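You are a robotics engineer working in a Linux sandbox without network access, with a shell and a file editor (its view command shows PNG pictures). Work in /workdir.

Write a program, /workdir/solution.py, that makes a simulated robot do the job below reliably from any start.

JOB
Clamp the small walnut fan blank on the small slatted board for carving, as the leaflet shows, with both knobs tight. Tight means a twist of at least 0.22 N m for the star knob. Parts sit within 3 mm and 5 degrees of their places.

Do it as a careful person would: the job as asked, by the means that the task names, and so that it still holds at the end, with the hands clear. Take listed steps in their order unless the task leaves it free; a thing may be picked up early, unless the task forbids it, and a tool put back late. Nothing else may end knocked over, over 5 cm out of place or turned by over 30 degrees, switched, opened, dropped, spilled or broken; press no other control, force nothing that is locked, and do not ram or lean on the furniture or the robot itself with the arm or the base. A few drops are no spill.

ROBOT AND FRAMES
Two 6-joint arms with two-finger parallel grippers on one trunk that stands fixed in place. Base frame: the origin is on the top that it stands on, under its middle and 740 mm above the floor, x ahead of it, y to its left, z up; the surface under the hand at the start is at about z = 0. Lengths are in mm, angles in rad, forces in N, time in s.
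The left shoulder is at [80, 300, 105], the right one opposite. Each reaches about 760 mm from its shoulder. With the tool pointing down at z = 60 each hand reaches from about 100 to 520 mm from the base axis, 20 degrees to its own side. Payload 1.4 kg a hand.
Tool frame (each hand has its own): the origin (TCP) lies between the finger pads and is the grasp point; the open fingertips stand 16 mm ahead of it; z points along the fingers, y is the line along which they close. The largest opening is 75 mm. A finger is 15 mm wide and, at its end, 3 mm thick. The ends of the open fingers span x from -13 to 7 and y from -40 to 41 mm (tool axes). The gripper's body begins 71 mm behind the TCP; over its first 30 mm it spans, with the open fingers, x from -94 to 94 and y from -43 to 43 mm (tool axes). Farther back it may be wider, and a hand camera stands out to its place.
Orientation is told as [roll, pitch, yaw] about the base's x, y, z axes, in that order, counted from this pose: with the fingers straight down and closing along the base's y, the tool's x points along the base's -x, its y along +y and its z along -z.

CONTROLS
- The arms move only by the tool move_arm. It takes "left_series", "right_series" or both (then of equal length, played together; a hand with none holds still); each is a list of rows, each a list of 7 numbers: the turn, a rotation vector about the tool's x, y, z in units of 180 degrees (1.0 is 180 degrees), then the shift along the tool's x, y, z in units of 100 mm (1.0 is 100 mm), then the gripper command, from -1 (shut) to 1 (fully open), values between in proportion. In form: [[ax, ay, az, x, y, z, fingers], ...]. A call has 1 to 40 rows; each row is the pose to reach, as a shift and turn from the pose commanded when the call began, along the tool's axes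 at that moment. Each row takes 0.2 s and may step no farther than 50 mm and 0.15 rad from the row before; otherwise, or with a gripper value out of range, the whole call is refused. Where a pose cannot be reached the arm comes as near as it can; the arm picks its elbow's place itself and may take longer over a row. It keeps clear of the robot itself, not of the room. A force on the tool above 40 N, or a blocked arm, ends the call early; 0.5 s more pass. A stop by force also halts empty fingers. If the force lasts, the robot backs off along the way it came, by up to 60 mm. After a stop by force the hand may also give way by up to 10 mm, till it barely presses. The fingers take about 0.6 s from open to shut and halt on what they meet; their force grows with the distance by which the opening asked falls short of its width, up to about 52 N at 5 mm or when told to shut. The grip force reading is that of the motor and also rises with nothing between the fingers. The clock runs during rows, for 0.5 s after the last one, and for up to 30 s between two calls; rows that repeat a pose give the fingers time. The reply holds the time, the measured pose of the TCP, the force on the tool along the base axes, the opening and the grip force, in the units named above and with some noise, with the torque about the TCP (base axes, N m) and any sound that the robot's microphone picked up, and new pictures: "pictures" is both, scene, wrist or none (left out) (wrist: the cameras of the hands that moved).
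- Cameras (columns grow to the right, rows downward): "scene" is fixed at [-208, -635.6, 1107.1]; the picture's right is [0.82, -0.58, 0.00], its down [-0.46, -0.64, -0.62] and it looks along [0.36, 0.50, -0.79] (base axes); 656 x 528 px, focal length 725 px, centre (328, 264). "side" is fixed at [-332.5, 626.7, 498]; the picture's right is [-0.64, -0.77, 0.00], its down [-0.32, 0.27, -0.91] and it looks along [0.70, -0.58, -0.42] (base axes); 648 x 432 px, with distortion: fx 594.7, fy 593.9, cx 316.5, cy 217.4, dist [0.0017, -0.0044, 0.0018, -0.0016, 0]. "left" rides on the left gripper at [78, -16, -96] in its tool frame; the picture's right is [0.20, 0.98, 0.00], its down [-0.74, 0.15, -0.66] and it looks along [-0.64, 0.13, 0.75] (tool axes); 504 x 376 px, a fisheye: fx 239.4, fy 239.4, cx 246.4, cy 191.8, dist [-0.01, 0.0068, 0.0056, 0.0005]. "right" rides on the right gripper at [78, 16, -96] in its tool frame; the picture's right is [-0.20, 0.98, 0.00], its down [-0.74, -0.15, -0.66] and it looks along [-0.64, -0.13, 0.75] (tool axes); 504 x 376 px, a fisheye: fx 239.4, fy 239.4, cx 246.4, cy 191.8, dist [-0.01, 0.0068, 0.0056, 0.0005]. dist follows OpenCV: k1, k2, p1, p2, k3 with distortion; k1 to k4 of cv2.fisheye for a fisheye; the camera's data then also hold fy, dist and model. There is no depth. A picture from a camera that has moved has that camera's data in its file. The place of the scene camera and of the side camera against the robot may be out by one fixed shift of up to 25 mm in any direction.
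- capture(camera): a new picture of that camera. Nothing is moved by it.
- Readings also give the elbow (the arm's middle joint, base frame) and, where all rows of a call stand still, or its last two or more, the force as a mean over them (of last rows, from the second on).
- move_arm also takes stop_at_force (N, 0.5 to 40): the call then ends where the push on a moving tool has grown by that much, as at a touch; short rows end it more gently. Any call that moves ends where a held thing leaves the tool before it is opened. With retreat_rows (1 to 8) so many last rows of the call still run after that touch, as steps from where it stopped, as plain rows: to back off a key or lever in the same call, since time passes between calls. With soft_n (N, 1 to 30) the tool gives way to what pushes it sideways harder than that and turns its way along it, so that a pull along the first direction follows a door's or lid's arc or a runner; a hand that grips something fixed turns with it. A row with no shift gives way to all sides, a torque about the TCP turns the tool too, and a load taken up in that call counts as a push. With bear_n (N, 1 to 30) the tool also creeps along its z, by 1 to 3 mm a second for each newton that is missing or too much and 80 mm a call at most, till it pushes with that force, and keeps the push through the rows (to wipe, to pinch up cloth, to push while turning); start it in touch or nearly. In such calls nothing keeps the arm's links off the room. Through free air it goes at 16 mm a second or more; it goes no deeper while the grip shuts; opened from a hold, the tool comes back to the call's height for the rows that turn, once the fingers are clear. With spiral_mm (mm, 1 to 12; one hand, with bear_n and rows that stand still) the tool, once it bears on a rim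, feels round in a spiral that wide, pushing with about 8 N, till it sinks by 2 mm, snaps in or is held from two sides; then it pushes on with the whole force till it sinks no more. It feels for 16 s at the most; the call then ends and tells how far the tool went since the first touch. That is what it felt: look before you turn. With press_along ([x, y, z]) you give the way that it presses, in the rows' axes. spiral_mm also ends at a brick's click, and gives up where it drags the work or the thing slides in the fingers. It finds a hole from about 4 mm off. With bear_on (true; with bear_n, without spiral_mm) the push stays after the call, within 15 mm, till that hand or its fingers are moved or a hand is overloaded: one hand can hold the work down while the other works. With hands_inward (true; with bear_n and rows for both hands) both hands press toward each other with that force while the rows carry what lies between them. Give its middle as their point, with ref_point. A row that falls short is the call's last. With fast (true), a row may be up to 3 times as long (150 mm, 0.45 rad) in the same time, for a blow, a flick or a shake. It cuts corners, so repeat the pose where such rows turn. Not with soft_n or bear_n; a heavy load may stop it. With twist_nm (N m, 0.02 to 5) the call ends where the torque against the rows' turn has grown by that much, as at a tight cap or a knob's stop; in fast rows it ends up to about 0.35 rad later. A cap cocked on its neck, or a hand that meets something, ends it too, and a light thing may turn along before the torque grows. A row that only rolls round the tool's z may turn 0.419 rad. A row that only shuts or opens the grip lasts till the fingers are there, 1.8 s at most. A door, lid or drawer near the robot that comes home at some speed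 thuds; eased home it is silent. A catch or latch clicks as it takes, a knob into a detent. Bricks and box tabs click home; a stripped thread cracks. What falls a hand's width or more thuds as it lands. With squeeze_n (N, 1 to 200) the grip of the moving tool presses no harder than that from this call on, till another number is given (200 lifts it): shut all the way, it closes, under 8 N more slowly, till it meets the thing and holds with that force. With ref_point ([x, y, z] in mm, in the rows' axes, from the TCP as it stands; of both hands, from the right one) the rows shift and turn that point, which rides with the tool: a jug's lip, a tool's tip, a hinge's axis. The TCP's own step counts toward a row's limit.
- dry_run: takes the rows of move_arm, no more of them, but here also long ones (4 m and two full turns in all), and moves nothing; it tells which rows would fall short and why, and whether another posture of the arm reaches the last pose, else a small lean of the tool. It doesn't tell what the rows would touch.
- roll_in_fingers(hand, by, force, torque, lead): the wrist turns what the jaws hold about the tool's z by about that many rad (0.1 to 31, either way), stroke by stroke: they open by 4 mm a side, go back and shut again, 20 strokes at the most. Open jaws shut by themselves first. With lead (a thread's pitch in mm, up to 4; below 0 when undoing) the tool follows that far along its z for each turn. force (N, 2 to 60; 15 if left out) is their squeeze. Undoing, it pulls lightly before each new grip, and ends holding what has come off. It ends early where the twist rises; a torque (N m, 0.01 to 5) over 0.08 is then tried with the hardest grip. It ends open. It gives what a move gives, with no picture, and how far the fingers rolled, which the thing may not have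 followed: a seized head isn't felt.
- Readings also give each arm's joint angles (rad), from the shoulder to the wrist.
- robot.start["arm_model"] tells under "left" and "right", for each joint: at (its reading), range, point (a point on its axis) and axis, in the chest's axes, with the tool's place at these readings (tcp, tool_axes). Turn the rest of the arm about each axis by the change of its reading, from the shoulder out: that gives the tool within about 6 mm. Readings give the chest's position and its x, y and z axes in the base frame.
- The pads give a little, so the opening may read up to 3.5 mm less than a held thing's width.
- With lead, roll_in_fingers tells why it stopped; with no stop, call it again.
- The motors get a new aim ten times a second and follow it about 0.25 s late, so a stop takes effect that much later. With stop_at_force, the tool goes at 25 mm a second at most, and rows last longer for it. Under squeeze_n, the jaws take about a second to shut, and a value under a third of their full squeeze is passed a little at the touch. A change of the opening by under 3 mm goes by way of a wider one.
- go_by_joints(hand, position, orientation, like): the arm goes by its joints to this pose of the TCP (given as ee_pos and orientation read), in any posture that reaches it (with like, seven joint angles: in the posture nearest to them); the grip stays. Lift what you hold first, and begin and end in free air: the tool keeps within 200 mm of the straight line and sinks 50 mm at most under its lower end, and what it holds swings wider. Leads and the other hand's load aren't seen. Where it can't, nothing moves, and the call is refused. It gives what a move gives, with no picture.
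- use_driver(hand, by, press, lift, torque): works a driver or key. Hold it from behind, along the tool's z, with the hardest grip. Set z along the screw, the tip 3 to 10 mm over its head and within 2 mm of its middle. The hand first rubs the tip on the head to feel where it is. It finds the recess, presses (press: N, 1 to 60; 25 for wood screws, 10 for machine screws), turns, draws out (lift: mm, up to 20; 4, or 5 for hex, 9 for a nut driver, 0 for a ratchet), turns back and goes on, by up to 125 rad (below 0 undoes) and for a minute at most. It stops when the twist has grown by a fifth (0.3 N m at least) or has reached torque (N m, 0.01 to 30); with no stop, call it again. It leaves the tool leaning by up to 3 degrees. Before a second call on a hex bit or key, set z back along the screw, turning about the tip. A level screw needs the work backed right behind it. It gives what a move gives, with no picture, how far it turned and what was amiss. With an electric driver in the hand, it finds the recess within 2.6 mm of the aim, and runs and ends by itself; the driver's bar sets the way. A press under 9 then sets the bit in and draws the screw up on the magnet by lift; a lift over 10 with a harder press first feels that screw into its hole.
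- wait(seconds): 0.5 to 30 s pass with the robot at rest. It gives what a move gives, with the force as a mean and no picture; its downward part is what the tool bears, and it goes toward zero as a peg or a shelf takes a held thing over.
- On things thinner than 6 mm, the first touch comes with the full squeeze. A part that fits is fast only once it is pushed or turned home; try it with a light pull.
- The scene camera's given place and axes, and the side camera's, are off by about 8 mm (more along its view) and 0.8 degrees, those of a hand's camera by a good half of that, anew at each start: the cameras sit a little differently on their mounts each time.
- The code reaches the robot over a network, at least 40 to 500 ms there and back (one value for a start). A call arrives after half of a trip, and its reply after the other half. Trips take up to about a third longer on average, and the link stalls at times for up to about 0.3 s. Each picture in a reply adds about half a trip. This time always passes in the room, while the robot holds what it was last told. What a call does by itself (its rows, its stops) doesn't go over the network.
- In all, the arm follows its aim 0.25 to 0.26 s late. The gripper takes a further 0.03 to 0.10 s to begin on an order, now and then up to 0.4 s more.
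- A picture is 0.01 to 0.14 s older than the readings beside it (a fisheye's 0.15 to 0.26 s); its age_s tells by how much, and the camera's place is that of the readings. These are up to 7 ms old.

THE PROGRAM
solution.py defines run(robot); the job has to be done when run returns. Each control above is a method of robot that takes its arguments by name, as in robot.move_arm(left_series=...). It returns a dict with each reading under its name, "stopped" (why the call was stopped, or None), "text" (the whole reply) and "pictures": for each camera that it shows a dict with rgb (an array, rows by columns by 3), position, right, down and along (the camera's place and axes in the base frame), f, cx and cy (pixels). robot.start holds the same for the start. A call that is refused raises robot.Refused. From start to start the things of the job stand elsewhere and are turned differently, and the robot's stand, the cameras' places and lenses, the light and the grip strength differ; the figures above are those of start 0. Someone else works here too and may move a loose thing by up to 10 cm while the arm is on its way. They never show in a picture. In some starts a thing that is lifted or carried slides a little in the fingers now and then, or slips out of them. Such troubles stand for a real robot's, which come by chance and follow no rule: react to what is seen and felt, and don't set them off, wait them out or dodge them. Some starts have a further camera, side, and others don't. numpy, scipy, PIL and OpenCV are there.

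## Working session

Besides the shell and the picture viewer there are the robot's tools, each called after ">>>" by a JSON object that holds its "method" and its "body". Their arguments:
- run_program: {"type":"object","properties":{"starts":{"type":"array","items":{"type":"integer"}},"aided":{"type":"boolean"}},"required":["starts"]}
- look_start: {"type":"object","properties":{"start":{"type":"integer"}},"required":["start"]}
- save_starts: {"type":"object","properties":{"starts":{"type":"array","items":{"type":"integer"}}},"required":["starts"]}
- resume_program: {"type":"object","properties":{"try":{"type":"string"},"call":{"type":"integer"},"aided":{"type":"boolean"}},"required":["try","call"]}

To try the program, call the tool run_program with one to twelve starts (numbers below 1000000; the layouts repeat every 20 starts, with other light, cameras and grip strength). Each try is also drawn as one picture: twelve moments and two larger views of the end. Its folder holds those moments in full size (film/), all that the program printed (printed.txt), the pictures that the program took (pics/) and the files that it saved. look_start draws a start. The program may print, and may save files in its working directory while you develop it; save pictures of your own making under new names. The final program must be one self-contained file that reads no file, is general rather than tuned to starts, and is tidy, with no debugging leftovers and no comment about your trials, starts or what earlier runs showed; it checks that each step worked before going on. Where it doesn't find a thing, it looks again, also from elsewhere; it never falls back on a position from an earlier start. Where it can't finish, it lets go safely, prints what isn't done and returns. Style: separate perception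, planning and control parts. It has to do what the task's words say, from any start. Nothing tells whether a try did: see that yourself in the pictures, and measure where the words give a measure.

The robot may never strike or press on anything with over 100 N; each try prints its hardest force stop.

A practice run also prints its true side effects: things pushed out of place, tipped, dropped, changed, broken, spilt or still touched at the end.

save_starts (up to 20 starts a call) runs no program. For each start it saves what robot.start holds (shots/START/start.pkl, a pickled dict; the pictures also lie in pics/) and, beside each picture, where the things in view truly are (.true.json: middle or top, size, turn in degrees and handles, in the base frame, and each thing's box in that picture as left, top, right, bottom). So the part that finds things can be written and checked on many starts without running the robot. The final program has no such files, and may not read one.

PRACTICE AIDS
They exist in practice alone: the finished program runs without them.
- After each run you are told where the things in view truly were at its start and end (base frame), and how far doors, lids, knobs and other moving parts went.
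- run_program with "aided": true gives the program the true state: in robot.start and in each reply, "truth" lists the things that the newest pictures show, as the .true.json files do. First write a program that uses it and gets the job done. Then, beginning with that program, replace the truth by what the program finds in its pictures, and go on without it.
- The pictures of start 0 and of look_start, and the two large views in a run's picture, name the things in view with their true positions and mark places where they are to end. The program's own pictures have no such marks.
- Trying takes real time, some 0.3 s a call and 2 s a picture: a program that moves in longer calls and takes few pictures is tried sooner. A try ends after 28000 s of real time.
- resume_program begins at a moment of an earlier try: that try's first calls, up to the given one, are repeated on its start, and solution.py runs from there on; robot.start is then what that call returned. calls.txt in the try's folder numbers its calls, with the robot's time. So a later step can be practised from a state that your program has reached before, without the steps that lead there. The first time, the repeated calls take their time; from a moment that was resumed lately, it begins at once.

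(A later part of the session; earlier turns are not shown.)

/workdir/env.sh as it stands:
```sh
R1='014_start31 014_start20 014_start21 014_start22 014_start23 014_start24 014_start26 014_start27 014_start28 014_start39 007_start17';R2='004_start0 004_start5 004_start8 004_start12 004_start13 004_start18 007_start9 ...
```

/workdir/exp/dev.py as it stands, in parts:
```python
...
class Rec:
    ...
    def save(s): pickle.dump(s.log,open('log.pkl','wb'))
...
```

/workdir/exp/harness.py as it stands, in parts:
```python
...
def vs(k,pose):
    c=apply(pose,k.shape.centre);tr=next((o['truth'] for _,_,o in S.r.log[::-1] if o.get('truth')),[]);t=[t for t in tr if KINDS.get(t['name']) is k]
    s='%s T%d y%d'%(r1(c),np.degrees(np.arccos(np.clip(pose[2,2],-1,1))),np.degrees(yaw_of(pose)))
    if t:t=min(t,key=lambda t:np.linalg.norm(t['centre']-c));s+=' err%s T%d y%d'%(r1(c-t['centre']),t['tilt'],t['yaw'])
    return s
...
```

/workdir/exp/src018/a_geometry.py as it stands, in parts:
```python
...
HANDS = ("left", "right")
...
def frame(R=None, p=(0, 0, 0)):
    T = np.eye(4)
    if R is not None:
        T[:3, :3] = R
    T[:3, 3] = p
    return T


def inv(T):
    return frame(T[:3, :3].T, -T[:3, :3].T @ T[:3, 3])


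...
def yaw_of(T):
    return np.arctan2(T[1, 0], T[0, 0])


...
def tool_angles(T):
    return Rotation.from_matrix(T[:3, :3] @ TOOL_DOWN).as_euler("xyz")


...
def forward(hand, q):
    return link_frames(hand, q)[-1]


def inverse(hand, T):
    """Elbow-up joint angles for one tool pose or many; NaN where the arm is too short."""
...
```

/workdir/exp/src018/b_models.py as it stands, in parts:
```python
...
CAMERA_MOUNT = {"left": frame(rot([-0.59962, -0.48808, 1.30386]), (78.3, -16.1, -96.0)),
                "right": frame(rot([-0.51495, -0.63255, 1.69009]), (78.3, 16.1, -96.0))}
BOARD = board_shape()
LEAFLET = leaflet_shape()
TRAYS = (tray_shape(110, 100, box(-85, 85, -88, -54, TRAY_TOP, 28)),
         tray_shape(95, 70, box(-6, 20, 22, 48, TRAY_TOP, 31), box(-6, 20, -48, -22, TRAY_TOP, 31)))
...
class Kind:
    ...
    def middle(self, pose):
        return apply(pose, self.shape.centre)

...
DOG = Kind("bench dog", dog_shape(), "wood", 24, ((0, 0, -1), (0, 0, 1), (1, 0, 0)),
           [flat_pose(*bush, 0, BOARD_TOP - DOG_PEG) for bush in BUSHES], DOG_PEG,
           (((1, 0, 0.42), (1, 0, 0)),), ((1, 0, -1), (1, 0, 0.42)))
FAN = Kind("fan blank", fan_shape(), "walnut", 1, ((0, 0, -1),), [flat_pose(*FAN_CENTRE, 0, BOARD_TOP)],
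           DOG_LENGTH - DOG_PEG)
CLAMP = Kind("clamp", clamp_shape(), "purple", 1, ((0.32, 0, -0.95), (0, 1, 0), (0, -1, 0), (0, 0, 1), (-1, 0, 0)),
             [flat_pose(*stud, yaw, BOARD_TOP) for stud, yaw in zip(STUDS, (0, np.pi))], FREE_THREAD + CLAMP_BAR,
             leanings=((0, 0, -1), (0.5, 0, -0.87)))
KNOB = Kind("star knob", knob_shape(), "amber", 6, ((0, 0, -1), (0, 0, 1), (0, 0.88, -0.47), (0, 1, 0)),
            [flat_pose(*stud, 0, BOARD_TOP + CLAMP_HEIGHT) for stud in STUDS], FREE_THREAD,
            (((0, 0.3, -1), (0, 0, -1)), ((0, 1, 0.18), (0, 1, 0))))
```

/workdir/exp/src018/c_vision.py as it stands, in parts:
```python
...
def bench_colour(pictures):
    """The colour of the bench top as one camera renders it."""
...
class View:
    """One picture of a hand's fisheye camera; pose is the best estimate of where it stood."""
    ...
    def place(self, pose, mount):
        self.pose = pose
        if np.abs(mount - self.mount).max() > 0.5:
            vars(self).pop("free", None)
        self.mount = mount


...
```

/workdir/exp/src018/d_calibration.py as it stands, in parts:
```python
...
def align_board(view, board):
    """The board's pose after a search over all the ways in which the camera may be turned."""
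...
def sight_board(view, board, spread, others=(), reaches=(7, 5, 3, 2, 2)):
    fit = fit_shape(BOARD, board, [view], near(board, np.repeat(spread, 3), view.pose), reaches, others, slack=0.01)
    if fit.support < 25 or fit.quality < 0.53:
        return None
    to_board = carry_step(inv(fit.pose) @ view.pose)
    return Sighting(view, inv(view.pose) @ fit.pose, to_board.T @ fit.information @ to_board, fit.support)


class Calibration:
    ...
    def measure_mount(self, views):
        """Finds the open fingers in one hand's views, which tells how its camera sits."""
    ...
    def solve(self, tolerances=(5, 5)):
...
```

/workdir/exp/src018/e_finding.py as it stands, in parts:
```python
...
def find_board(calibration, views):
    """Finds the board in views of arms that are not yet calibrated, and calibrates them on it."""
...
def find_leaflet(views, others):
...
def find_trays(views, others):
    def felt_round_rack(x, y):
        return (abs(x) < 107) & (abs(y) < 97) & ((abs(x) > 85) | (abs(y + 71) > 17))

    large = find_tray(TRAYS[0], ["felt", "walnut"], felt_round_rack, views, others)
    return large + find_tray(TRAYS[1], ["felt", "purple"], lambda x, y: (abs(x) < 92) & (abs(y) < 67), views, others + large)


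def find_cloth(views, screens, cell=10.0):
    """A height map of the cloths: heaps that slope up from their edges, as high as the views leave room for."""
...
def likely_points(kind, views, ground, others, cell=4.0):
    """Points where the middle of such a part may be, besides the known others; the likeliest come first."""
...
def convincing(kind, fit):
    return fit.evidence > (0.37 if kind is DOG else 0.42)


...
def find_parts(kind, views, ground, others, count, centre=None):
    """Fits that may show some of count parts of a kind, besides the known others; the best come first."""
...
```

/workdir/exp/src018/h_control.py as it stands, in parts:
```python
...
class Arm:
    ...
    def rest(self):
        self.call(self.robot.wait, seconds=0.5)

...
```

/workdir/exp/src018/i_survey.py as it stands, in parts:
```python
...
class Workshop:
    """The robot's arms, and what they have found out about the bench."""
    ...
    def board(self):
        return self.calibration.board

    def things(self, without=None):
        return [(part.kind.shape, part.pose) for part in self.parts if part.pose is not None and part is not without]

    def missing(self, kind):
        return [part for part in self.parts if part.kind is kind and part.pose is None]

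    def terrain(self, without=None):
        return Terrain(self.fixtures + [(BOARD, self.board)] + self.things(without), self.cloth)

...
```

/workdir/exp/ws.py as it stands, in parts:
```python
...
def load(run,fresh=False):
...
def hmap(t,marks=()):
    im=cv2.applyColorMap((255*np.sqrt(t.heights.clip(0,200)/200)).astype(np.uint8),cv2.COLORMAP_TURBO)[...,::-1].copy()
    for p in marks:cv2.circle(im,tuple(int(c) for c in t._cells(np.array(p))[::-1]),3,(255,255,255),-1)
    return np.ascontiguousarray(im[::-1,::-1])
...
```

View /workdir/runs/019_start102/film.png

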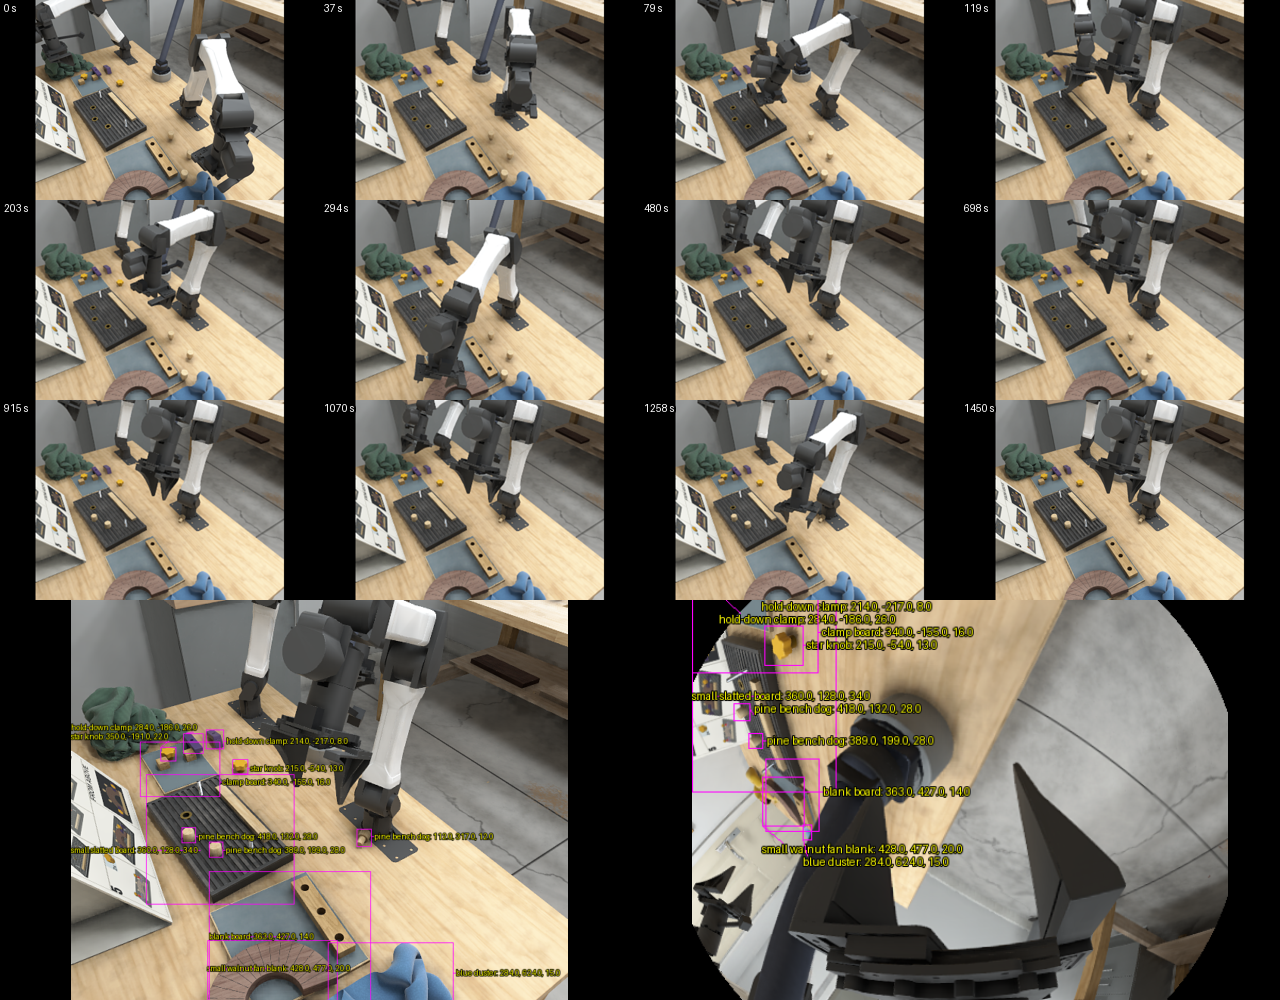

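```bash
cd /workdir && grep capture runs/019_start102/calls.txt | awk '{printf "%s:%s ", $1, $2}'; echo; ls runs/019_start102/pics | grep png | tr '\n' ' ' | sed 's/.png//g; s/_left/L/g; s/_right/R/g'; cat mont.py; cat runs/019_start102/pics/$(ls runs/019_start102/pics | grep json | tail -1)
```

```text
7:11.6 10:15.8 13:20.0 16:23.8 19:27.8 22:32.4 25:37.0 29:43.8 32:47.9 35:52.1 38:55.9 41:59.9 44:64.5 47:69.1 51:80.8 54:85.1 58:96.3 61:101.2 64:106.0 69:121.0 72:125.6 76:135.9 79:140.6 82:145.3 86:184.4 89:188.6 92:192.7 95:196.5 98:200.5 101:205.2 104:210.0 108:216.4 111:220.6 114:224.9 117:228.7 120:232.7 123:237.3 126:241.9 130:258.1 133:262.7 137:272.7 140:277.1 144:299.0 147:303.5 151:313.4 154:317.8 158:337.4 161:342.0 165:352.1 168:356.5 171:373.8 174:379.6 177:386.4 180:391.3 185:406.1 188:410.3 191:414.6 194:418.4 197:422.4 200:427.0 203:431.5 208:439.0 211:443.2 214:447.5 217:451.3 220:455.3 223:459.9 226:464.4 230:482.0 233:486.8 237:497.3 240:501.9 245:520.1 248:524.9 251:530.9 254:537.8 259:559.4 262:563.8 266:574.2 269:578.6 274:595.9 277:602.3 280:609.1 283:614.0 286:627.0 289:632.8 292:639.6 295:644.4 299:659.5 302:664.1 305:670.8 308:677.7 315:702.0 318:708.6 321:715.8 324:720.6 329:742.0 334:748.2 339:757.3 342:760.5 352:775.0 356:786.4 359:792.0 362:796.6 366:806.7 369:811.5 373:827.6 376:832.4 379:838.4 382:845.4 386:859.8 391:866.0 397:879.4 400:882.7 410:897.2 416:924.7 419:929.3 423:938.4 426:943.0 430:959.7 433:964.3 437:973.5 440:978.2 445:992.5 448:996.6 451:1000.8 454:1004.7 457:1008.6 460:1013.3 463:1017.9 467:1024.4 470:1028.5 473:1032.7 476:1036.5 479:1040.4 482:1045.0 485:1049.6 489:1071.7 492:1076.5 496:1087.0 499:1091.6 503:1109.0 506:1114.0 510:1124.1 513:1129.9 517:1147.7 520:1153.3 523:1158.4 527:1168.2 531:1189.1 534:1193.5 538:1203.8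 541:1208.2 546:1224.9 549:1229.9 552:1234.5 556:1244.8 560:1264.8 563:1269.3 566:1277.1 569:1282.2 573:1298.3 576:1303.9 579:1311.9 582:1316.2 585:1330.9 588:1336.7 591:1343.6 594:1348.4 598:1364.1 601:1368.9 604:1374.9 607:1380.9 613:1408.6 616:1415.2 619:1422.3 622:1427.1 626:1443.1 629:1450.1 
000L 000R 000_scene 000_side 009L 012L 016L 020L 023L 027L 031L 036R 040R 043R 047R 051R 054R 058R 063L 067L 072L 076L 080L 087R 090R 095R 099R 102R 108L 111L 115L 118L 121L 125L 128L 133R 136R 139R 143R 146R 149R 153R 158L 161L 166L 169L 174L 177L 182L 185L 190L 193L 198L 201L 205L 208L 211L 214L 220L 223L 226L 229L 233L 236L 239L 244R 247R 251R 254R 257R 260R 263R 268R 271R 275R 278R 284L 287L 290L 293L 299R 302R 306R 309R 315L 318L 321L 324L 328L 331L 334L 337L 342L 345L 348L 351L 359R 362R 365R 368R 374L 379L 384L 387L 398L 402L 405L 408L 412L 415L 420L 423L 426L 429L 433L 438L 445L 448L 458L 465R 468R 472R 475R 479R 483R 487R 490R 495L 498L 501L 504L 507L 510L 514L 518R 521R 524R 527R 530R 533R 536R 541R 544R 548R 551R 555R 558R 562R 566R 570R 573R 576R 580R 585R 588R 592R 595R 600L 603L 606L 610L 615L 618L 621L 624L 628L 631L 634L 637L 641L 644L 647L 650L 654L 657L 660L 663L 670R 673R 676R 679R 683R 686R import sys
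from PIL import Image, ImageDraw
def mont(files,out,cols=3,scale=1.0,labels=None):
    ims=[Image.open(f).convert('RGB') if isinstance(f,str) else Image.fromarray(f) for f in files]
    w=int(max(i.width for i in ims)*scale);h=int(max(i.height for i in ims)*scale)
    rows=(len(ims)+cols-1)//cols
    M=Image.new('RGB',(w*cols,h*rows))
    for k,i in enumerate(ims):
        if scale!=1: i=i.resize((int(i.width*scale),int(i.height*scale)),Image.LANCZOS)
        l=labels[k] if labels else (files[k][-22:] if isinstance(files[k],str) else str(k))
        ImageDraw.Draw(i).text((3,3),str(l),fill=(0,255,0))
        M.paste(i,((k%cols)*w,(k//cols)*h))
    M.save(out)
if __name__=='__main__':
    mont(sys.argv[4:],sys.argv[1],int(sys.argv[2]),float(sys.argv[3]))
{"position": [-121.6, -177.6, 194.6], "right": [-0.8961, -0.2197, -0.3856], "down": [-0.4403, 0.5484, 0.7109], "along": [0.0553, 0.8068, -0.5882], "f": 239.4, "cx": 246.4, "cy": 191.8, "fy": 239.4, "dist": [-0.01, 0.0068, 0.0056, 0.0005], "model": "fisheye", "age_s": 0.2}
```

```bash
cd /workdir && python3 mont.py v/m.png 3 1 runs/019_start102/pics/{398,402,405,408,412,415,420,423,426}_left.png
```

```text
(no output)
```

View /workdir/v/m.png

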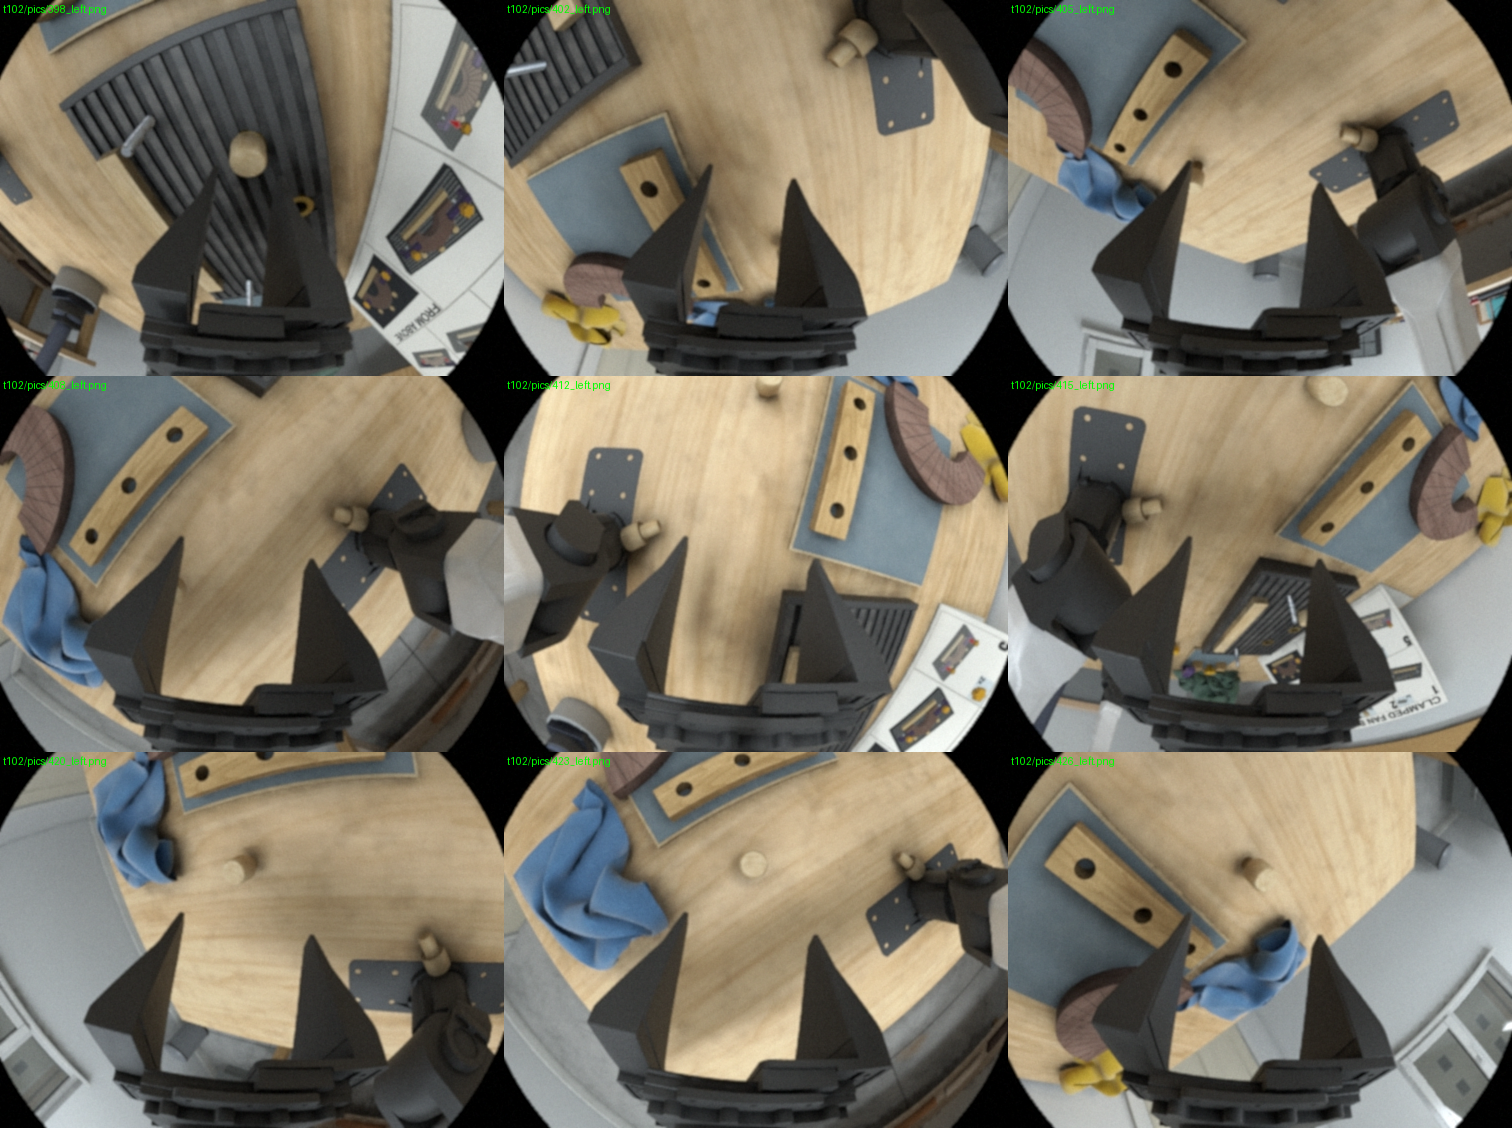

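```bash
cd /workdir && cat exp/ws.py exp/dev.py exp/vis.py exp/fake.py | head -190; cat t17.py
```

```text
"load(run) -> workshop rebuilt from a run's log (calibration cached), all views, survey views, true parts at the start"
from fake import *
import types,re
cv2.setNumThreads(1)
def load(run,fresh=False):
    path='/workdir/runs/'+run;st,V=logviews(path);s=int(run.split('start')[1]);f=f'/workdir/v/ws_{run}.pkl'
    w=Workshop(types.SimpleNamespace(start=st));C=w.calibration
    sw=[v for h in HANDS for v in [v for v in V if v.hand==h][:len(SURVEY) if int(run[:3])>13 else 7]]
    if run.startswith('004'):S=sw+[v for h in HANDS for v in [v for v in V if v.hand==h][7:22:3]]
    elif os.path.exists(path+'/dbg.txt') and (m:=re.search(r'(\d+) t\d+ SURVEY',open(path+'/dbg.txt').read())):S=[v for v in V if v.i<=int(m[1])]
    else:S=V[:24]
    if fresh or not os.path.exists(f):
        for h in HANDS:C.measure_mount([v for v in sw if v.hand==h])
        find_board(C,[C.place(v) for v in sw])
        for v in S:
            if v not in sw and (g:=sight_board(C.place(v),align_board(v,C.board),(10,.04))):C.sightings.append(g);C.solve((30,10))
        C.solve();[C.place(v) for v in S]
        fx=find_leaflet(S,[(BOARD,C.board)])+find_trays(S,[(BOARD,C.board)])
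        pickle.dump(([a.values for a in C.arms.values()],C.board,[([LEAFLET,*TRAYS].index(a),b) for a,b in fx]),open(f,'wb'))
    vals,C.board,fx=pickle.load(open(f,'rb'));w.fixtures+=[([LEAFLET,*TRAYS][a],b) for a,b in fx]
    for a,x in zip(C.arms.values(),vals):a.values=x
    for v in V:C.place(v)
    return w,V,S,[(KINDS[t['name']],t) for t in truthlist(s%20) if t['name'] in KINDS]
def hmap(t,marks=()):
    im=cv2.applyColorMap((255*np.sqrt(t.heights.clip(0,200)/200)).astype(np.uint8),cv2.COLORMAP_TURBO)[...,::-1].copy()
    for p in marks:cv2.circle(im,tuple(int(c) for c in t._cells(np.array(p))[::-1]),3,(255,255,255),-1)
    return np.ascontiguousarray(im[::-1,::-1])
RUNS=['004_start0','004_start5','004_start8','004_start12','004_start13','004_start18','007_start17','007_start9','012_start0','012_start5','012_start9','012_start18']
import sys,pickle,time
sys.path.insert(0,'/workdir/src')
from a_geometry import *
np.set_printoptions(precision=2,suppress=True,linewidth=160)
class Rec:
    def __init__(s,robot):
        s.r=robot;s.log=[('start',{},robot.start)];s.start=robot.start;s.Refused=robot.Refused
    def __getattr__(s,n):
        f=getattr(s.r,n)
        def g(**k):
            try: o=f(**k)
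            except s.Refused as e:
                s.log.append((n,k,{'refused':str(e)}));raise
            s.log.append((n,k,o));return o
        return g
    def save(s): pickle.dump(s.log,open('log.pkl','wb'))
def row(T0,T,g):
    D=inv(T0)@T
    return [*map(float,rotvec(D)/np.pi),*map(float,D[:3,3]/100),float(g)]
def qof(h,j):
    s=-SIDE[h]; return np.array([s*j[0],j[1],j[3],j[4],s*(j[5]-np.pi/2),s*j[6]])
def ok(q,m=.03): return q is not None and np.all(q>JOINT_LOW+m) and np.all(q<JOINT_HIGH-m) and q[2]>.5
class A:
    def __init__(s,r,h):
        s.r=r;s.h=h;s.g=1
        p=np.array(r.start[h+'_ee_pos'])+[0,0,25];o=[0,-.15,0]
        if abs(p[1])>500:p[2]-=10;o=[0,0,0]
        s.o=r.go_by_joints(hand=h,position=list(p),orientation=o);s.T=tool_pose(p,o)
    def meas(s): return tool_pose(s.o[s.h+'_ee_pos'],s.o[s.h+'_orientation'])
    def play(s,Ts,**k):
        for i in range(0,len(Ts),40):
            c=Ts[i:i+40];s.o=s.r.move_arm(**{s.h+'_series':[row(s.T,T,s.g) for T in c]},**k);s.T=c[-1]
            if s.o['stopped']: print('STOP',s.o['stopped']);s.T=s.meas();break
        return s.o
    def goq(s,q,hold=2):
        q0=inverse(s.h,s.T);n=int(np.ceil(max(np.abs(q-q0).sum()/.13,np.abs(q-q0)[:3].sum()*450/45)))+1
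        return s.play([forward(s.h,q0+(q-q0)*i/n) for i in range(1,n+1)]+[forward(s.h,q)]*hold)
    def line(s,T,step=30,hold=1,**k):
        w=rotvec(T@inv(s.T));d=(T-s.T)[:3,3];n=int(max(np.linalg.norm(d)/step,np.linalg.norm(w)/.12))+1
        return s.play([frame(rot(w*i/n)@s.T[:3,:3],s.T[:3,3]+d*i/n) for i in range(1,n+1)]+[T]*hold,**k)
    def cap(s): return s.r.capture(camera=s.h)
    def park(s): s.goq(np.array([.3*SIDE[s.h],-.3,1.5,1.4,0,0]),0)
MOUNT={'left':frame(rot([-.599,-.488,1.305]),[78.4,-16,-96]),'right':frame(rot([-.514,-.632,1.688]),[78.4,16,-96])}
class Replay:
    "answers the first n calls from a log, then hands over to the robot"
    def __init__(s,path,n,robot=None):
        s.L=pickle.load(open(path+'/log.pkl','rb'));s.n=n;s.i=0;s.r=robot;s.start=s.L[0][2];s.Refused=robot.Refused if robot else type('Refused',(Exception,),{})
    def __getattr__(s,name):
        def g(**k):
            s.i+=1
            if s.i>s.n:
                if s.r is None: raise SystemExit('end of replay')
                return getattr(s.r,name)(**k)
            n,_,o=s.L[s.i]
            if n!=name: raise SystemExit(f'replay diverged at {s.i}: {name} vs logged {n}')
            if 'refused' in o: raise s.Refused(o['refused'])
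            return o
        return g
import sys,pickle;sys.path[:0]=['/workdir/src','/workdir']
from c_vision import *
from mont import mont
np.set_printoptions(precision=2,suppress=True,linewidth=170)
def overlay(view,items,z=3,half=None,centre=None,gamma=.75):
    im=cv2.resize((255*(view.picture['rgb']/255)**gamma).astype(np.uint8),None,fx=z,fy=z,interpolation=cv2.INTER_CUBIC)
    for shape,pose in items:
        t=trace(view,shape,pose)
        for p,o in zip(t.pixels,t.outline):
            if abs(p).max()<2000:cv2.circle(im,tuple((((p+.5)*z-.5)*16).astype(int)),10 if z>=2 else 4,(255,0,0) if o else (0,255,0),-1,cv2.LINE_8,4)
    if half:
        c=view.project(apply(items[0][1],items[0][0].centre)) if centre is None else np.array(centre)
        c=np.clip(c,half,[504-half,376-half]);x,y=(c*z).astype(int);h=int(half*z);im=im[y-h:y+h,x-h:x+h]
    return np.ascontiguousarray(im)
def logviews(path):
    L=pickle.load(open(path+'/log.pkl','rb'));out=[];last={};lag={h:0 for h in HANDS}
    for i,(n,k,o) in enumerate(L):
        if 'left_ee_pos' in o:
            m=o
            for h in HANDS:
                s=-SIDE[h]*o[h+'_joint angles'][0]
                if h in last: lag[h]=np.clip(lag[h]+(s-last[h])/.002,-1,1)
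                last[h]=s
        if n=='capture' and k['camera'] in HANDS:
            h=k['camera'];v=View(h,o['pictures'][h],inverse(h,tool_pose(m[h+'_ee_pos'],m[h+'_orientation'])),lag[h],m[h+'_gripper_width'],None);v.truth=o.get('truth');v.i=i;v.m=m;out.append(v)
    for h in HANDS:
        P=[v.picture for v in out if v.hand==h][:7]
        if P:b=bench_colour(P)
        for v in out:
            if v.hand==h:v.bench=b
    return L[0][2],out
import sys;sys.path[:0]=['/workdir/src','/workdir/exp']
from prep import *
from i_survey import *
import json
KINDS={'pine bench dog':DOG,'hold-down clamp':CLAMP,'star knob':KNOB,'small walnut fan blank':FAN}
def truthlist(s):
    import glob;out={}
    for f in glob.glob(f'/workdir/shots/{s}/pics/*.true.json'):
        d=json.load(open(f));d=d if isinstance(d,list) else d['things']
        for t in d:out[t['name'],tuple(t['centre'])]=t
    return list(out.values())
def truthworld(tr):
    fix=[(ROBOT_STANDS,np.eye(4))];parts=[]
    for t in tr:
        n=t['name']
        if 'yaw' not in t:continue
        P=flat_pose(*t['centre'][:2],np.radians(t['yaw']))
        if 'slatted' in n:B=P;fix.append((BOARD,P))
        if n=='blank board':fix.append((TRAYS[0],P))
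        if n=='clamp board':fix.append((TRAYS[1],P))
        if 'leaflet' in n:fix.append((LEAFLET,P@flat_pose(0,-94,0)))
        if n in KINDS:
            k=KINDS[n];c=truthposes(t,k.shape);parts.append([k,c[2] if k is not DOG and 50<t['tilt']<100 else c[0]])
    return B,fix,parts
import sys;sys.path.insert(0,'exp')
from ws import *
w,V,S,tr=load('012_start0');cloth=find_cloth(S,w.fixtures[:2]);del V,S
rng=np.random.default_rng(int(sys.argv[1]))
for s in map(int,sys.argv[2:]):
    T=truthlist(s);B,fix,parts=truthworld(T);c=next(t['centre'] for t in T if t['name']=='green t-shirt')
    cl=ndimage.shift(cloth,(np.array(c[:2])-[408,-460])/2,order=0)
    arms={h:ArmModel(h) for h in HANDS}
    for a in arms.values():a.values[6:12]=rng.normal(size=6)*a.SPREAD[6:12]
    out=[];t0=time.time()
    for kind in (DOG,FAN,CLAMP,KNOB):
        loose=[i for i,p in enumerate(parts) if p[0] is kind];goals=[B@p for p in kind.places];n=0
        while loose:
            terr=lambda i:Terrain(fix+[(k.shape,p) for j,(k,p) in enumerate(parts) if j!=i],cl)
            i,t=plan_transfer({i:TransferPlanner(arms,terr(i),kind,parts[i][1],goals) for i in loose});n+=1
            s_=kind.name.split()[-1][:2]+t.hand[0].upper()+'%.1f'%t.cost
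            if np.isinf(t.cost) or n>9:out.append(s_+str(apply(parts[i][1],kind.shape.centre).round()));t.goal=0;t.end=goals[0]
            else:
                a=arms[t.hand];q0,q1=[a.joints(shifted(p@t.grasp.tool,EZ*HOVER)) for p in (t.start,t.end)];P=mirrored(PARK,t.hand)
                if plan_route(a,P,q0,terr(-1),gripper_points(t.hand,round(t.opening))) is None:s_+='!in'
                if plan_route(a,q0,q1,terr(i),np.vstack([gripper_points(t.hand,round(t.grasp.width)),apply(inv(t.grasp.tool),kind.shape.edges[::3,:3])])) is None:s_+='!carry'
                parts[i][1]=t.end
                if plan_route(a,q1,P,terr(-1),gripper_points(t.hand,round(t.opening))) is None:s_+='!out'
                out.append(s_)
            if t.goal is None:
                e=t.end
                for put,rest in kind.settlings:
                    for sp in kind.spins:
                        if angle_between(-(e@sp)[2,:3],put)<.02:e=next(frame(None,(e@sp-a_)[:3,3])@b_ for a_,b_ in zip(kind.headings(put,12),itertools.cycle(kind.headings(rest,12))) if np.abs((a_-e@sp)[:3,:3]).max()<.03);break
                parts[i][1]=e;out[-1]+='>'
            else:
                parts[i][1]=t.end;goals.pop(t.goal);loose.remove(i)
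                if kind is KNOB:k=plan_stroke(arms,terr(i),shifted(t.end,EZ*4));out[-1]+='(%s%d)'%(k.hand[0],round(np.degrees(k.span)))
    print(s,*out,'%.0fs'%(time.time()-t0),flush=True)
```

```bash
cd /workdir && cat > exp/picws.py <<'EOF'
"picload(run) -> workshop rebuilt from the pics/ folder of an unaided run (no log.pkl), all views"
from ws import *
import glob
from PIL import Image
def picviews(run):
    V=[];rest={};last={};lag={h:0 for h in HANDS}
    for f in sorted(glob.glob(f'/workdir/runs/{run}/pics/*_left.png')+glob.glob(f'/workdir/runs/{run}/pics/*_right.png'),key=lambda f:int(f.split('/')[-1].split('_')[0])):
        n,h=f.split('/')[-1][:-4].split('_');p=json.load(open(f[:-4]+'.json'));p['rgb']=np.array(Image.open(f).convert('RGB'))
        u,_,vt=np.linalg.svd(np.c_[p['right'],p['down'],p['along']]);q=inverse(h,frame(u@vt,p['position'])@inv(CAMERA_MOUNT[h]))
        if h in last:lag[h]=np.clip(lag[h]+(q[0]-last[h])/.002,-1,1)
        last[h]=q[0]
        if int(n)==0:rest[h]=q;continue
        v=View(h,p,q,lag[h],75.,None);v.i=int(n);V.append(v)
    for h in HANDS:
        b=bench_colour([v.picture for v in V if v.hand==h][:7])
        for v in V:
            if v.hand==h:v.bench=b
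    st={}
    for h in HANDS:T=forward(h,rest[h]);st.update({h+'_ee_pos':T[:3,3],h+'_orientation':tool_angles(T),h+'_gripper_width':75.})
    return st,V
def picload(run,fresh=False):
    st,V=picviews(run);f=f'/workdir/v/ws_{run}.pkl';w=Workshop(types.SimpleNamespace(start=st));C=w.calibration;sw,S=V[:14],V[:24]
    if fresh or not os.path.exists(f):
        for h in HANDS:C.measure_mount([v for v in sw if v.hand==h])
        find_board(C,[C.place(v) for v in sw])
        for v in S[14:]:
            if g:=sight_board(C.place(v),align_board(v,C.board),(10,.04)):C.sightings.append(g);C.solve((30,10))
        C.solve();[C.place(v) for v in S]
        fx=find_leaflet(S,[(BOARD,C.board)]);fx+=find_trays(S,w.fixtures+fx+[(BOARD,C.board)])
        pickle.dump(([a.values for a in C.arms.values()],C.board,[([LEAFLET,*TRAYS].index(a),b) for a,b in fx]),open(f,'wb'))
    vals,C.board,fx=pickle.load(open(f,'rb'));w.fixtures+=[([LEAFLET,*TRAYS][a],b) for a,b in fx]
    for a,x in zip(C.arms.values(),vals):a.values=x
    for v in V:C.place(v)
    w.cloth=find_cloth(S,w.fixtures[:2])
    return w,V,S
def ps(k,P):return '%s T%d y%d'%(k.middle(P).round(1),np.degrees(np.arccos(np.clip(P[2,2],-1,1))),np.degrees(yaw_of(P)))
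EOF
cat > t40.py <<'EOF'
import sys;sys.path.insert(0,'exp')
from picws import *
w,V,S=picload(sys.argv[1])
print(w.board[:2,3],np.degrees(yaw_of(w.board)),[(p[:2,3],np.degrees(yaw_of(p)).round()) for s,p in w.fixtures])
for kind in (FAN,CLAMP,KNOB,DOG):
    fits=find_parts(kind,S,w.terrain(),w.things(),len(kind.places))
    print(kind.name,['e%.2f q%.2f %s'%(f.evidence,f.quality,ps(kind,f.pose)) for f in fits])
    if kind is DOG:print([p.round() for p in likely_points(kind,S,w.terrain(),w.things())])
    for part,f in zip(w.missing(kind),[f for f in fits if convincing(kind,f)]):part.pose=f.pose
Image.fromarray(hmap(w.terrain())).resize((1520,780)).save('v/m.png')
EOF
. ./env.sh; python3 t40.py 019_start102
```

```text
[359.87 128.28] -86.62928663035962 [(array([0., 0.]), np.float64(0.0)), (array([499.46,  85.66]), np.float64(-96.0)), (array([364.95, 428.23]), np.float64(-94.0)), (array([ 339.28, -155.67]), np.float64(-90.0))]
fan blank ['e0.56 q0.68 [429.2 478.8  18.8] T0 y166']
clamp ['e0.64 q0.83 [ 282.9 -186.5   24.9] T0 y90', 'e0.64 q0.82 [ 213.4 -217.6    7.9] T18 y-95']
star knob ['e0.59 q0.80 [ 349.6 -191.4   21.1] T0 y0', 'e0.30 q0.43 [554.  519.7  31.4] T90 y44']
bench dog ['e0.43 q0.66 [273.6 538.7  27. ] T0 y-2', 'e0.41 q0.59 [207.8 374.6  19. ] T0 y2', 'e0.32 q0.46 [ 314.9 -264.6   19. ] T180 y-179', 'e0.24 q0.48 [204.3 478.   16.9] T39 y-132']
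[array([272., 536.,  44.]), array([208., 376.,  30.]), array([204., 476.,  16.]), array([280., 560.,  16.]), array([ 368., -164.,   44.]), array([296., 500.,  44.]), array([ 316., -264.,   16.]), array([276., 356.,  44.]), array([ 108., -348.,   44.]), array([ 352., -268.,   16.]), array([ 248., -192.,   16.]), array([ 232., -212.,   44.]), array([332., 304.,  16.]), array([ 280., -260.,   16.]), array([468., 520.,  30.]), array([ 428., -252.,   16.]), array([292., 448.,  44.]), array([-4., 68., 44.]), array([220., 352.,  44.]), array([472.,  92.,  16.]), array([ 44., -44.,  44.]), array([192., 352.,  44.]), array([  60., -400.,   44.]), array([  32., -380.,   44.]), array([228., 476.,  16.]), array([-20.,  96.,  16.]), array([216., 456.,  44.]), array([ 544., -192.,   44.]), array([284., 300.,  16.]), array([ 304., -164.,   44.]), array([196., 612.,  16.]), array([ 260., -396.,   44.]), array([436., -68.,  16.]), array([280., 380.,  44.]), array([236., 368.,  16.]), array([452., 232.,  30.]), array([452., 108.,  44.]), array([456., 208.,  30.]), array([244., -56.,  30.]), array([452., 264.,  30.]), array([240., 528.,  44.]), array([388., 540.,  44.]), array([ 192., -448.,   16.]), array([ -28., -436.,   44.]), array([ 244., -248.,   30.]), array([472., 184.,  16.]), array([ 164., -452.,   16.]), array([232., 392.,  30.]), array([ 196., -200.,   16.]), array([ 408., -240.,   30.]), array([260.,  20.,  16.]), array([232., -76.,  30.]), array([ 296., -452.,   16.]), array([ 464., -252.,   44.]), array([256., 504.,  16.]), array([ 188., -236.,   16.]), array([  72., -432.,   44.]), array([ -4., -72.,  44.]), array([ 204., -424.,   44.]), array([476., 264.,  16.]), array([460., 412.,  30.]), array([464., 284.,  16.]), array([380., -48.,  16.]), array([416., -48.,  30.]), array([-16.,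 -92.,  16.]), array([ 236., -156.,   44.]), array([408., 560.,  16.]), array([356., -52.,  16.]), array([260., 396.,  44.]), array([ 412., -120.,   30.]), array([ 120., -452.,   16.]), array([220., 684.,  30.]), array([188., 576.,  44.]), array([252., 480.,  16.]), array([448., 164.,  44.]), array([260., 120.,  16.]), array([ 480., -156.,   16.]), array([ 244., -356.,   44.]), array([ 240., -324.,   44.]), array([ 72., -32.,  44.]), array([ 624., -236.,   44.]), array([ 248., -136.,   16.]), array([  16., -452.,   16.]), array([ 212., -316.,   44.]), array([  76., -128.,   44.]), array([ 200., -108.,   44.]), array([200., 532.,  44.]), array([256., 308.,  44.]), array([ 196., -160.,   16.]), array([ -48., -448.,   16.]), array([528., 308.,  30.]), array([452., 304.,  30.]), array([220., 564.,  16.]), array([412., -88.,  30.]), array([468.,  28.,  16.]), array([ 596., -208.,   44.]), array([392., 304.,  16.]), array([ 412., -180.,   16.]), array([ 108., -256.,   44.]), array([ 436., -116.,   16.]), array([388., 572.,  44.]), array([-24., 136.,  44.]), array([  48., -440.,   44.]), array([-48., 124.,  16.]), array([ 212., -292.,   44.]), array([ 200., -400.,   16.]), array([ 588., -328.,   44.]), array([ 236., -448.,   16.]), array([ 396., -164.,   16.]), array([ 36., 104.,  44.]), array([ 100., -424.,   44.]), array([ 228., -396.,   16.]), array([ 32., -80.,  16.]), array([ 584., -372.,   44.]), array([ 584., -276.,   44.]), array([ 288., -400.,   30.]), array([396., 608.,  30.]), array([264., -28.,  16.]), array([488., 424.,  30.]), array([ 16., -96.,  30.]), array([ 508., -184.,   44.]), array([   8., -400.,   44.]), array([ 44., 184.,  16.]), array([420., 304.,  16.]), array([260.,  56.,  16.]), array([396., 684.,  30.]), array([ -52., -116.,   16.]), array([ 68., -72.,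  16.]), array([180., 628.,  44.]), array([384., 664.,  44.]), array([ 436., -140.,   16.]), array([ 488., -236.,   16.]), array([ 556., -216.,   44.]), array([60.,  8., 30.]), array([ 52., 356.,  44.]), array([248., 264.,  16.]), array([ 464., -212.,   44.]), array([ -8., 176.,  30.]), array([204., -80.,  30.]), array([ 216., -376.,   44.]), array([  28., -412.,   30.]), array([ 128., -392.,   16.]), array([ -24., -400.,   44.]), array([ 484., -188.,   44.]), array([ 108., -224.,   16.]), array([248., 144.,  30.]), array([  -8., -380.,   30.]), array([472., 564.,  30.]), array([ 180., -180.,   44.]), array([240., 212.,  16.]), array([544., 452.,  30.]), array([528., 344.,  16.]), array([500.,  -8.,  44.]), array([ 16., 172.,  44.]), array([512., 324.,  30.]), array([432., 532.,  30.]), array([256., 176.,  16.]), array([-28., 488.,  44.]), array([  96., -144.,   30.]), array([108., 372.,  16.]), array([ 244., -420.,   44.]), array([ 96., -40.,  30.]), array([ 336., -248.,   44.]), array([464., 372.,  16.]), array([ 56., 232.,  44.]), array([ 612., -332.,   44.]), array([172., 460.,  30.]), array([260.,  88.,  30.]), array([ 520., -232.,   44.]), array([300., -52.,  16.]), array([ 624., -260.,   44.]), array([ 12., 228.,  44.]), array([248., -12.,  44.]), array([ 80., -96.,  44.]), array([ -4., 200.,  30.]), array([  4., 284.,  16.]), array([204., 660.,  44.]), array([ 160., -260.,   16.]), array([ 412., -216.,   16.]), array([ 108., -164.,   30.]), array([ 608., -284.,   44.]), array([  28., -184.,   44.]), array([52., 36., 16.]), array([ 40., 128.,  44.]), array([ 436., -192.,   16.]), array([484., 332.,  44.]), array([ 28., 152.,  30.]), array([-48., 508.,  16.]), array([140., 304.,  30.]), array([140., 268.,  16.]), array([ 40., 640.,  44.]), array([-32., 648.,  44.]),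 array([ 12., 252.,  16.]), array([  92., -400.,   44.]), array([ 428., -164.,   30.]), array([512., 444.,  30.]), array([460., -92.,  16.]), array([504., 300.,  44.]), array([ 184., -280.,   44.]), array([612., 424.,  44.]), array([180., 492.,  44.]), array([  -4., -440.,   30.]), array([240., 424.,  16.]), array([ 92., -72.,  16.]), array([ 624., -300.,   44.]), array([32., 68., 16.]), array([  0., 112.,  30.]), array([460., 340.,  30.]), array([276., -60.,  44.]), array([500., 360.,  44.]), array([548., 360.,  16.]), array([216., 200.,  30.]), array([  64., -188.,   16.]), array([228.,  32.,  16.]), array([ 488., -260.,   16.]), array([264., 436.,  44.]), array([-48., 536.,  16.]), array([464., 636.,  44.]), array([120., -32.,  44.]), array([644., 352.,  44.]), array([572., 376.,  16.]), array([564., 400.,  30.]), array([184., -64.,  44.]), array([152., 664.,  44.]), array([ 284., -424.,   44.]), array([ -48., -388.,   16.]), array([ 128., -300.,   30.]), array([168., -84.,  44.]), array([512., 408.,  30.]), array([  32., -112.,   30.]), array([  48., -172.,   16.]), array([160., 176.,  44.]), array([ 128., -180.,   44.]), array([ 600., -244.,   30.]), array([ 80., 188.,  16.]), array([56., 68., 30.]), array([168., 648.,  30.]), array([92., 92., 44.]), array([204.,  16.,  16.]), array([ 136., -360.,   44.]), array([520., 384.,  44.]), array([104., 512.,  44.]), array([492., -76.,  44.]), array([116., 176.,  44.]), array([120., -60.,  44.]), array([144., 692.,  16.]), array([92., 68., 30.]), array([ 156., -160.,   16.]), array([136.,  24.,  44.]), array([ -24., -172.,   44.]), array([240., 100.,  44.]), array([156., 344.,  16.]), array([204., -16.,  16.]), array([176.,   8.,  16.]), array([136.,  52.,  44.]), array([144., 380.,  30.]), array([ 84., 128.,  44.]), array([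 160., -232.,   30.]), array([136.,  92.,  44.]), array([160., 424.,  30.]), array([ 12., 652.,  44.]), array([572., 328.,  16.]), array([132., 504.,  44.]), array([432., 592.,  44.]), array([ 28., 676.,  16.]), array([160., 140.,  30.]), array([160., 212.,  30.]), array([ 68., 508.,  30.]), array([ 516., -260.,   30.]), array([100.,  16.,  16.]), array([56., 92., 44.]), array([132., 528.,  16.]), array([552., 424.,  30.]), array([132., 348.,  30.]), array([196., 692.,  16.]), array([612., 360.,  44.]), array([148., 456.,  16.]), array([104.,  -8.,  30.]), array([ 68., 412.,  30.]), array([136., 144.,  30.]), array([192., 188.,  16.]), array([ 196., -332.,   16.]), array([  76., -156.,   44.]), array([ 32., 380.,  44.]), array([184.,  32.,  16.]), array([228., 244.,  44.]), array([268., 216.,  44.]), array([104., 156.,  16.]), array([112., 104.,  44.]), array([ 64., 644.,  44.]), array([176., 236.,  44.]), array([144., -40.,  16.]), array([168., 368.,  30.]), array([136., 224.,  16.]), array([120., 316.,  16.]), array([116., 252.,  16.]), array([492., 624.,  44.]), array([192., 160.,  44.]), array([ -4., 476.,  44.]), array([452., 612.,  16.]), array([104., 552.,  16.]), array([-48., 564.,  16.]), array([644., 380.,  44.]), array([136., 196.,  30.]), array([ 564., -240.,   16.]), array([  52., -140.,   30.]), array([ 68., 468.,  16.]), array([160.,  72.,  30.]), array([180., 260.,  44.]), array([ 136., -100.,   44.]), array([164., -12.,  30.]), array([328., -60.,  30.]), array([180., 124.,  16.]), array([-44., 452.,  30.]), array([ 132., -144.,   16.]), array([ 152., -388.,   44.]), array([ 200., -360.,   16.]), array([140., 628.,  30.]), array([ 540., -280.,   30.]), array([220., 288.,  30.]), array([588., 432.,  30.]), array([152., 608.,  44.]), array([ 76., 548.,  16.]),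 array([ 52., 528.,  44.]), array([172., 700.,  16.]), array([140., -72.,  16.]), array([588., 396.,  44.]), array([ 152., -412.,   30.]), array([ 132., -248.,   44.]), array([604., 328.,  44.]), array([ 172., -356.,   30.]), array([132., 404.,  30.]), array([  24., -148.,   16.]), array([152., 484.,  44.]), array([484., 592.,  16.]), array([-40., 400.,  30.]), array([ 80., 160.,  44.]), array([160.,  40.,  30.]), array([128., 480.,  44.]), array([ 568., -304.,   30.]), array([  8., 512.,  30.]), array([108., 624.,  44.]), array([ 60., 684.,  16.]), array([ 160., -116.,   16.]), array([-28., 612.,  44.]), array([168., 392.,  30.]), array([-40., 588.,  30.]), array([264., 240.,  44.]), array([-48., 424.,  16.]), array([188., 296.,  44.]), array([136., 428.,  16.]), array([104., 584.,  16.]), array([212., 260.,  16.]), array([200., 316.,  30.]), array([164., 288.,  44.]), array([ 44., 400.,  44.]), array([496., -40.,  44.]), array([356., -76.,  44.]), array([ 52., 588.,  16.]), array([-20., 540.,  16.]), array([152., 556.,  44.]), array([196., 104.,  44.]), array([ 88., 444.,  16.]), array([172., 324.,  16.]), array([ 44., 552.,  16.]), array([ 52., 440.,  16.]), array([112., 416.,  44.]), array([320., 536.,  30.]), array([616., 388.,  44.]), array([   4., -160.,   16.]), array([124., 572.,  44.]), array([ 96., 204.,  44.]), array([344., -32.,  44.]), array([ 12., 556.,  16.]), array([ 68., 608.,  30.]), array([ 24., 536.,  44.]), array([380., 636.,  44.]), array([128., 600.,  16.]), array([100., 468.,  16.]), array([ 40., 496.,  44.]), array([  0., 392.,  30.]), array([128., 668.,  44.]), array([   4., -184.,   44.]), array([  4., 428.,  30.]), array([ 300., -140.,   30.]), array([ 24., 476.,  44.]), array([ 28., 452.,  44.]), array([ 36., 612.,  30.]), array([ 380., -184.,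   16.]), array([  0., 596.,  16.]), array([ 372., -140.,   30.])]
```

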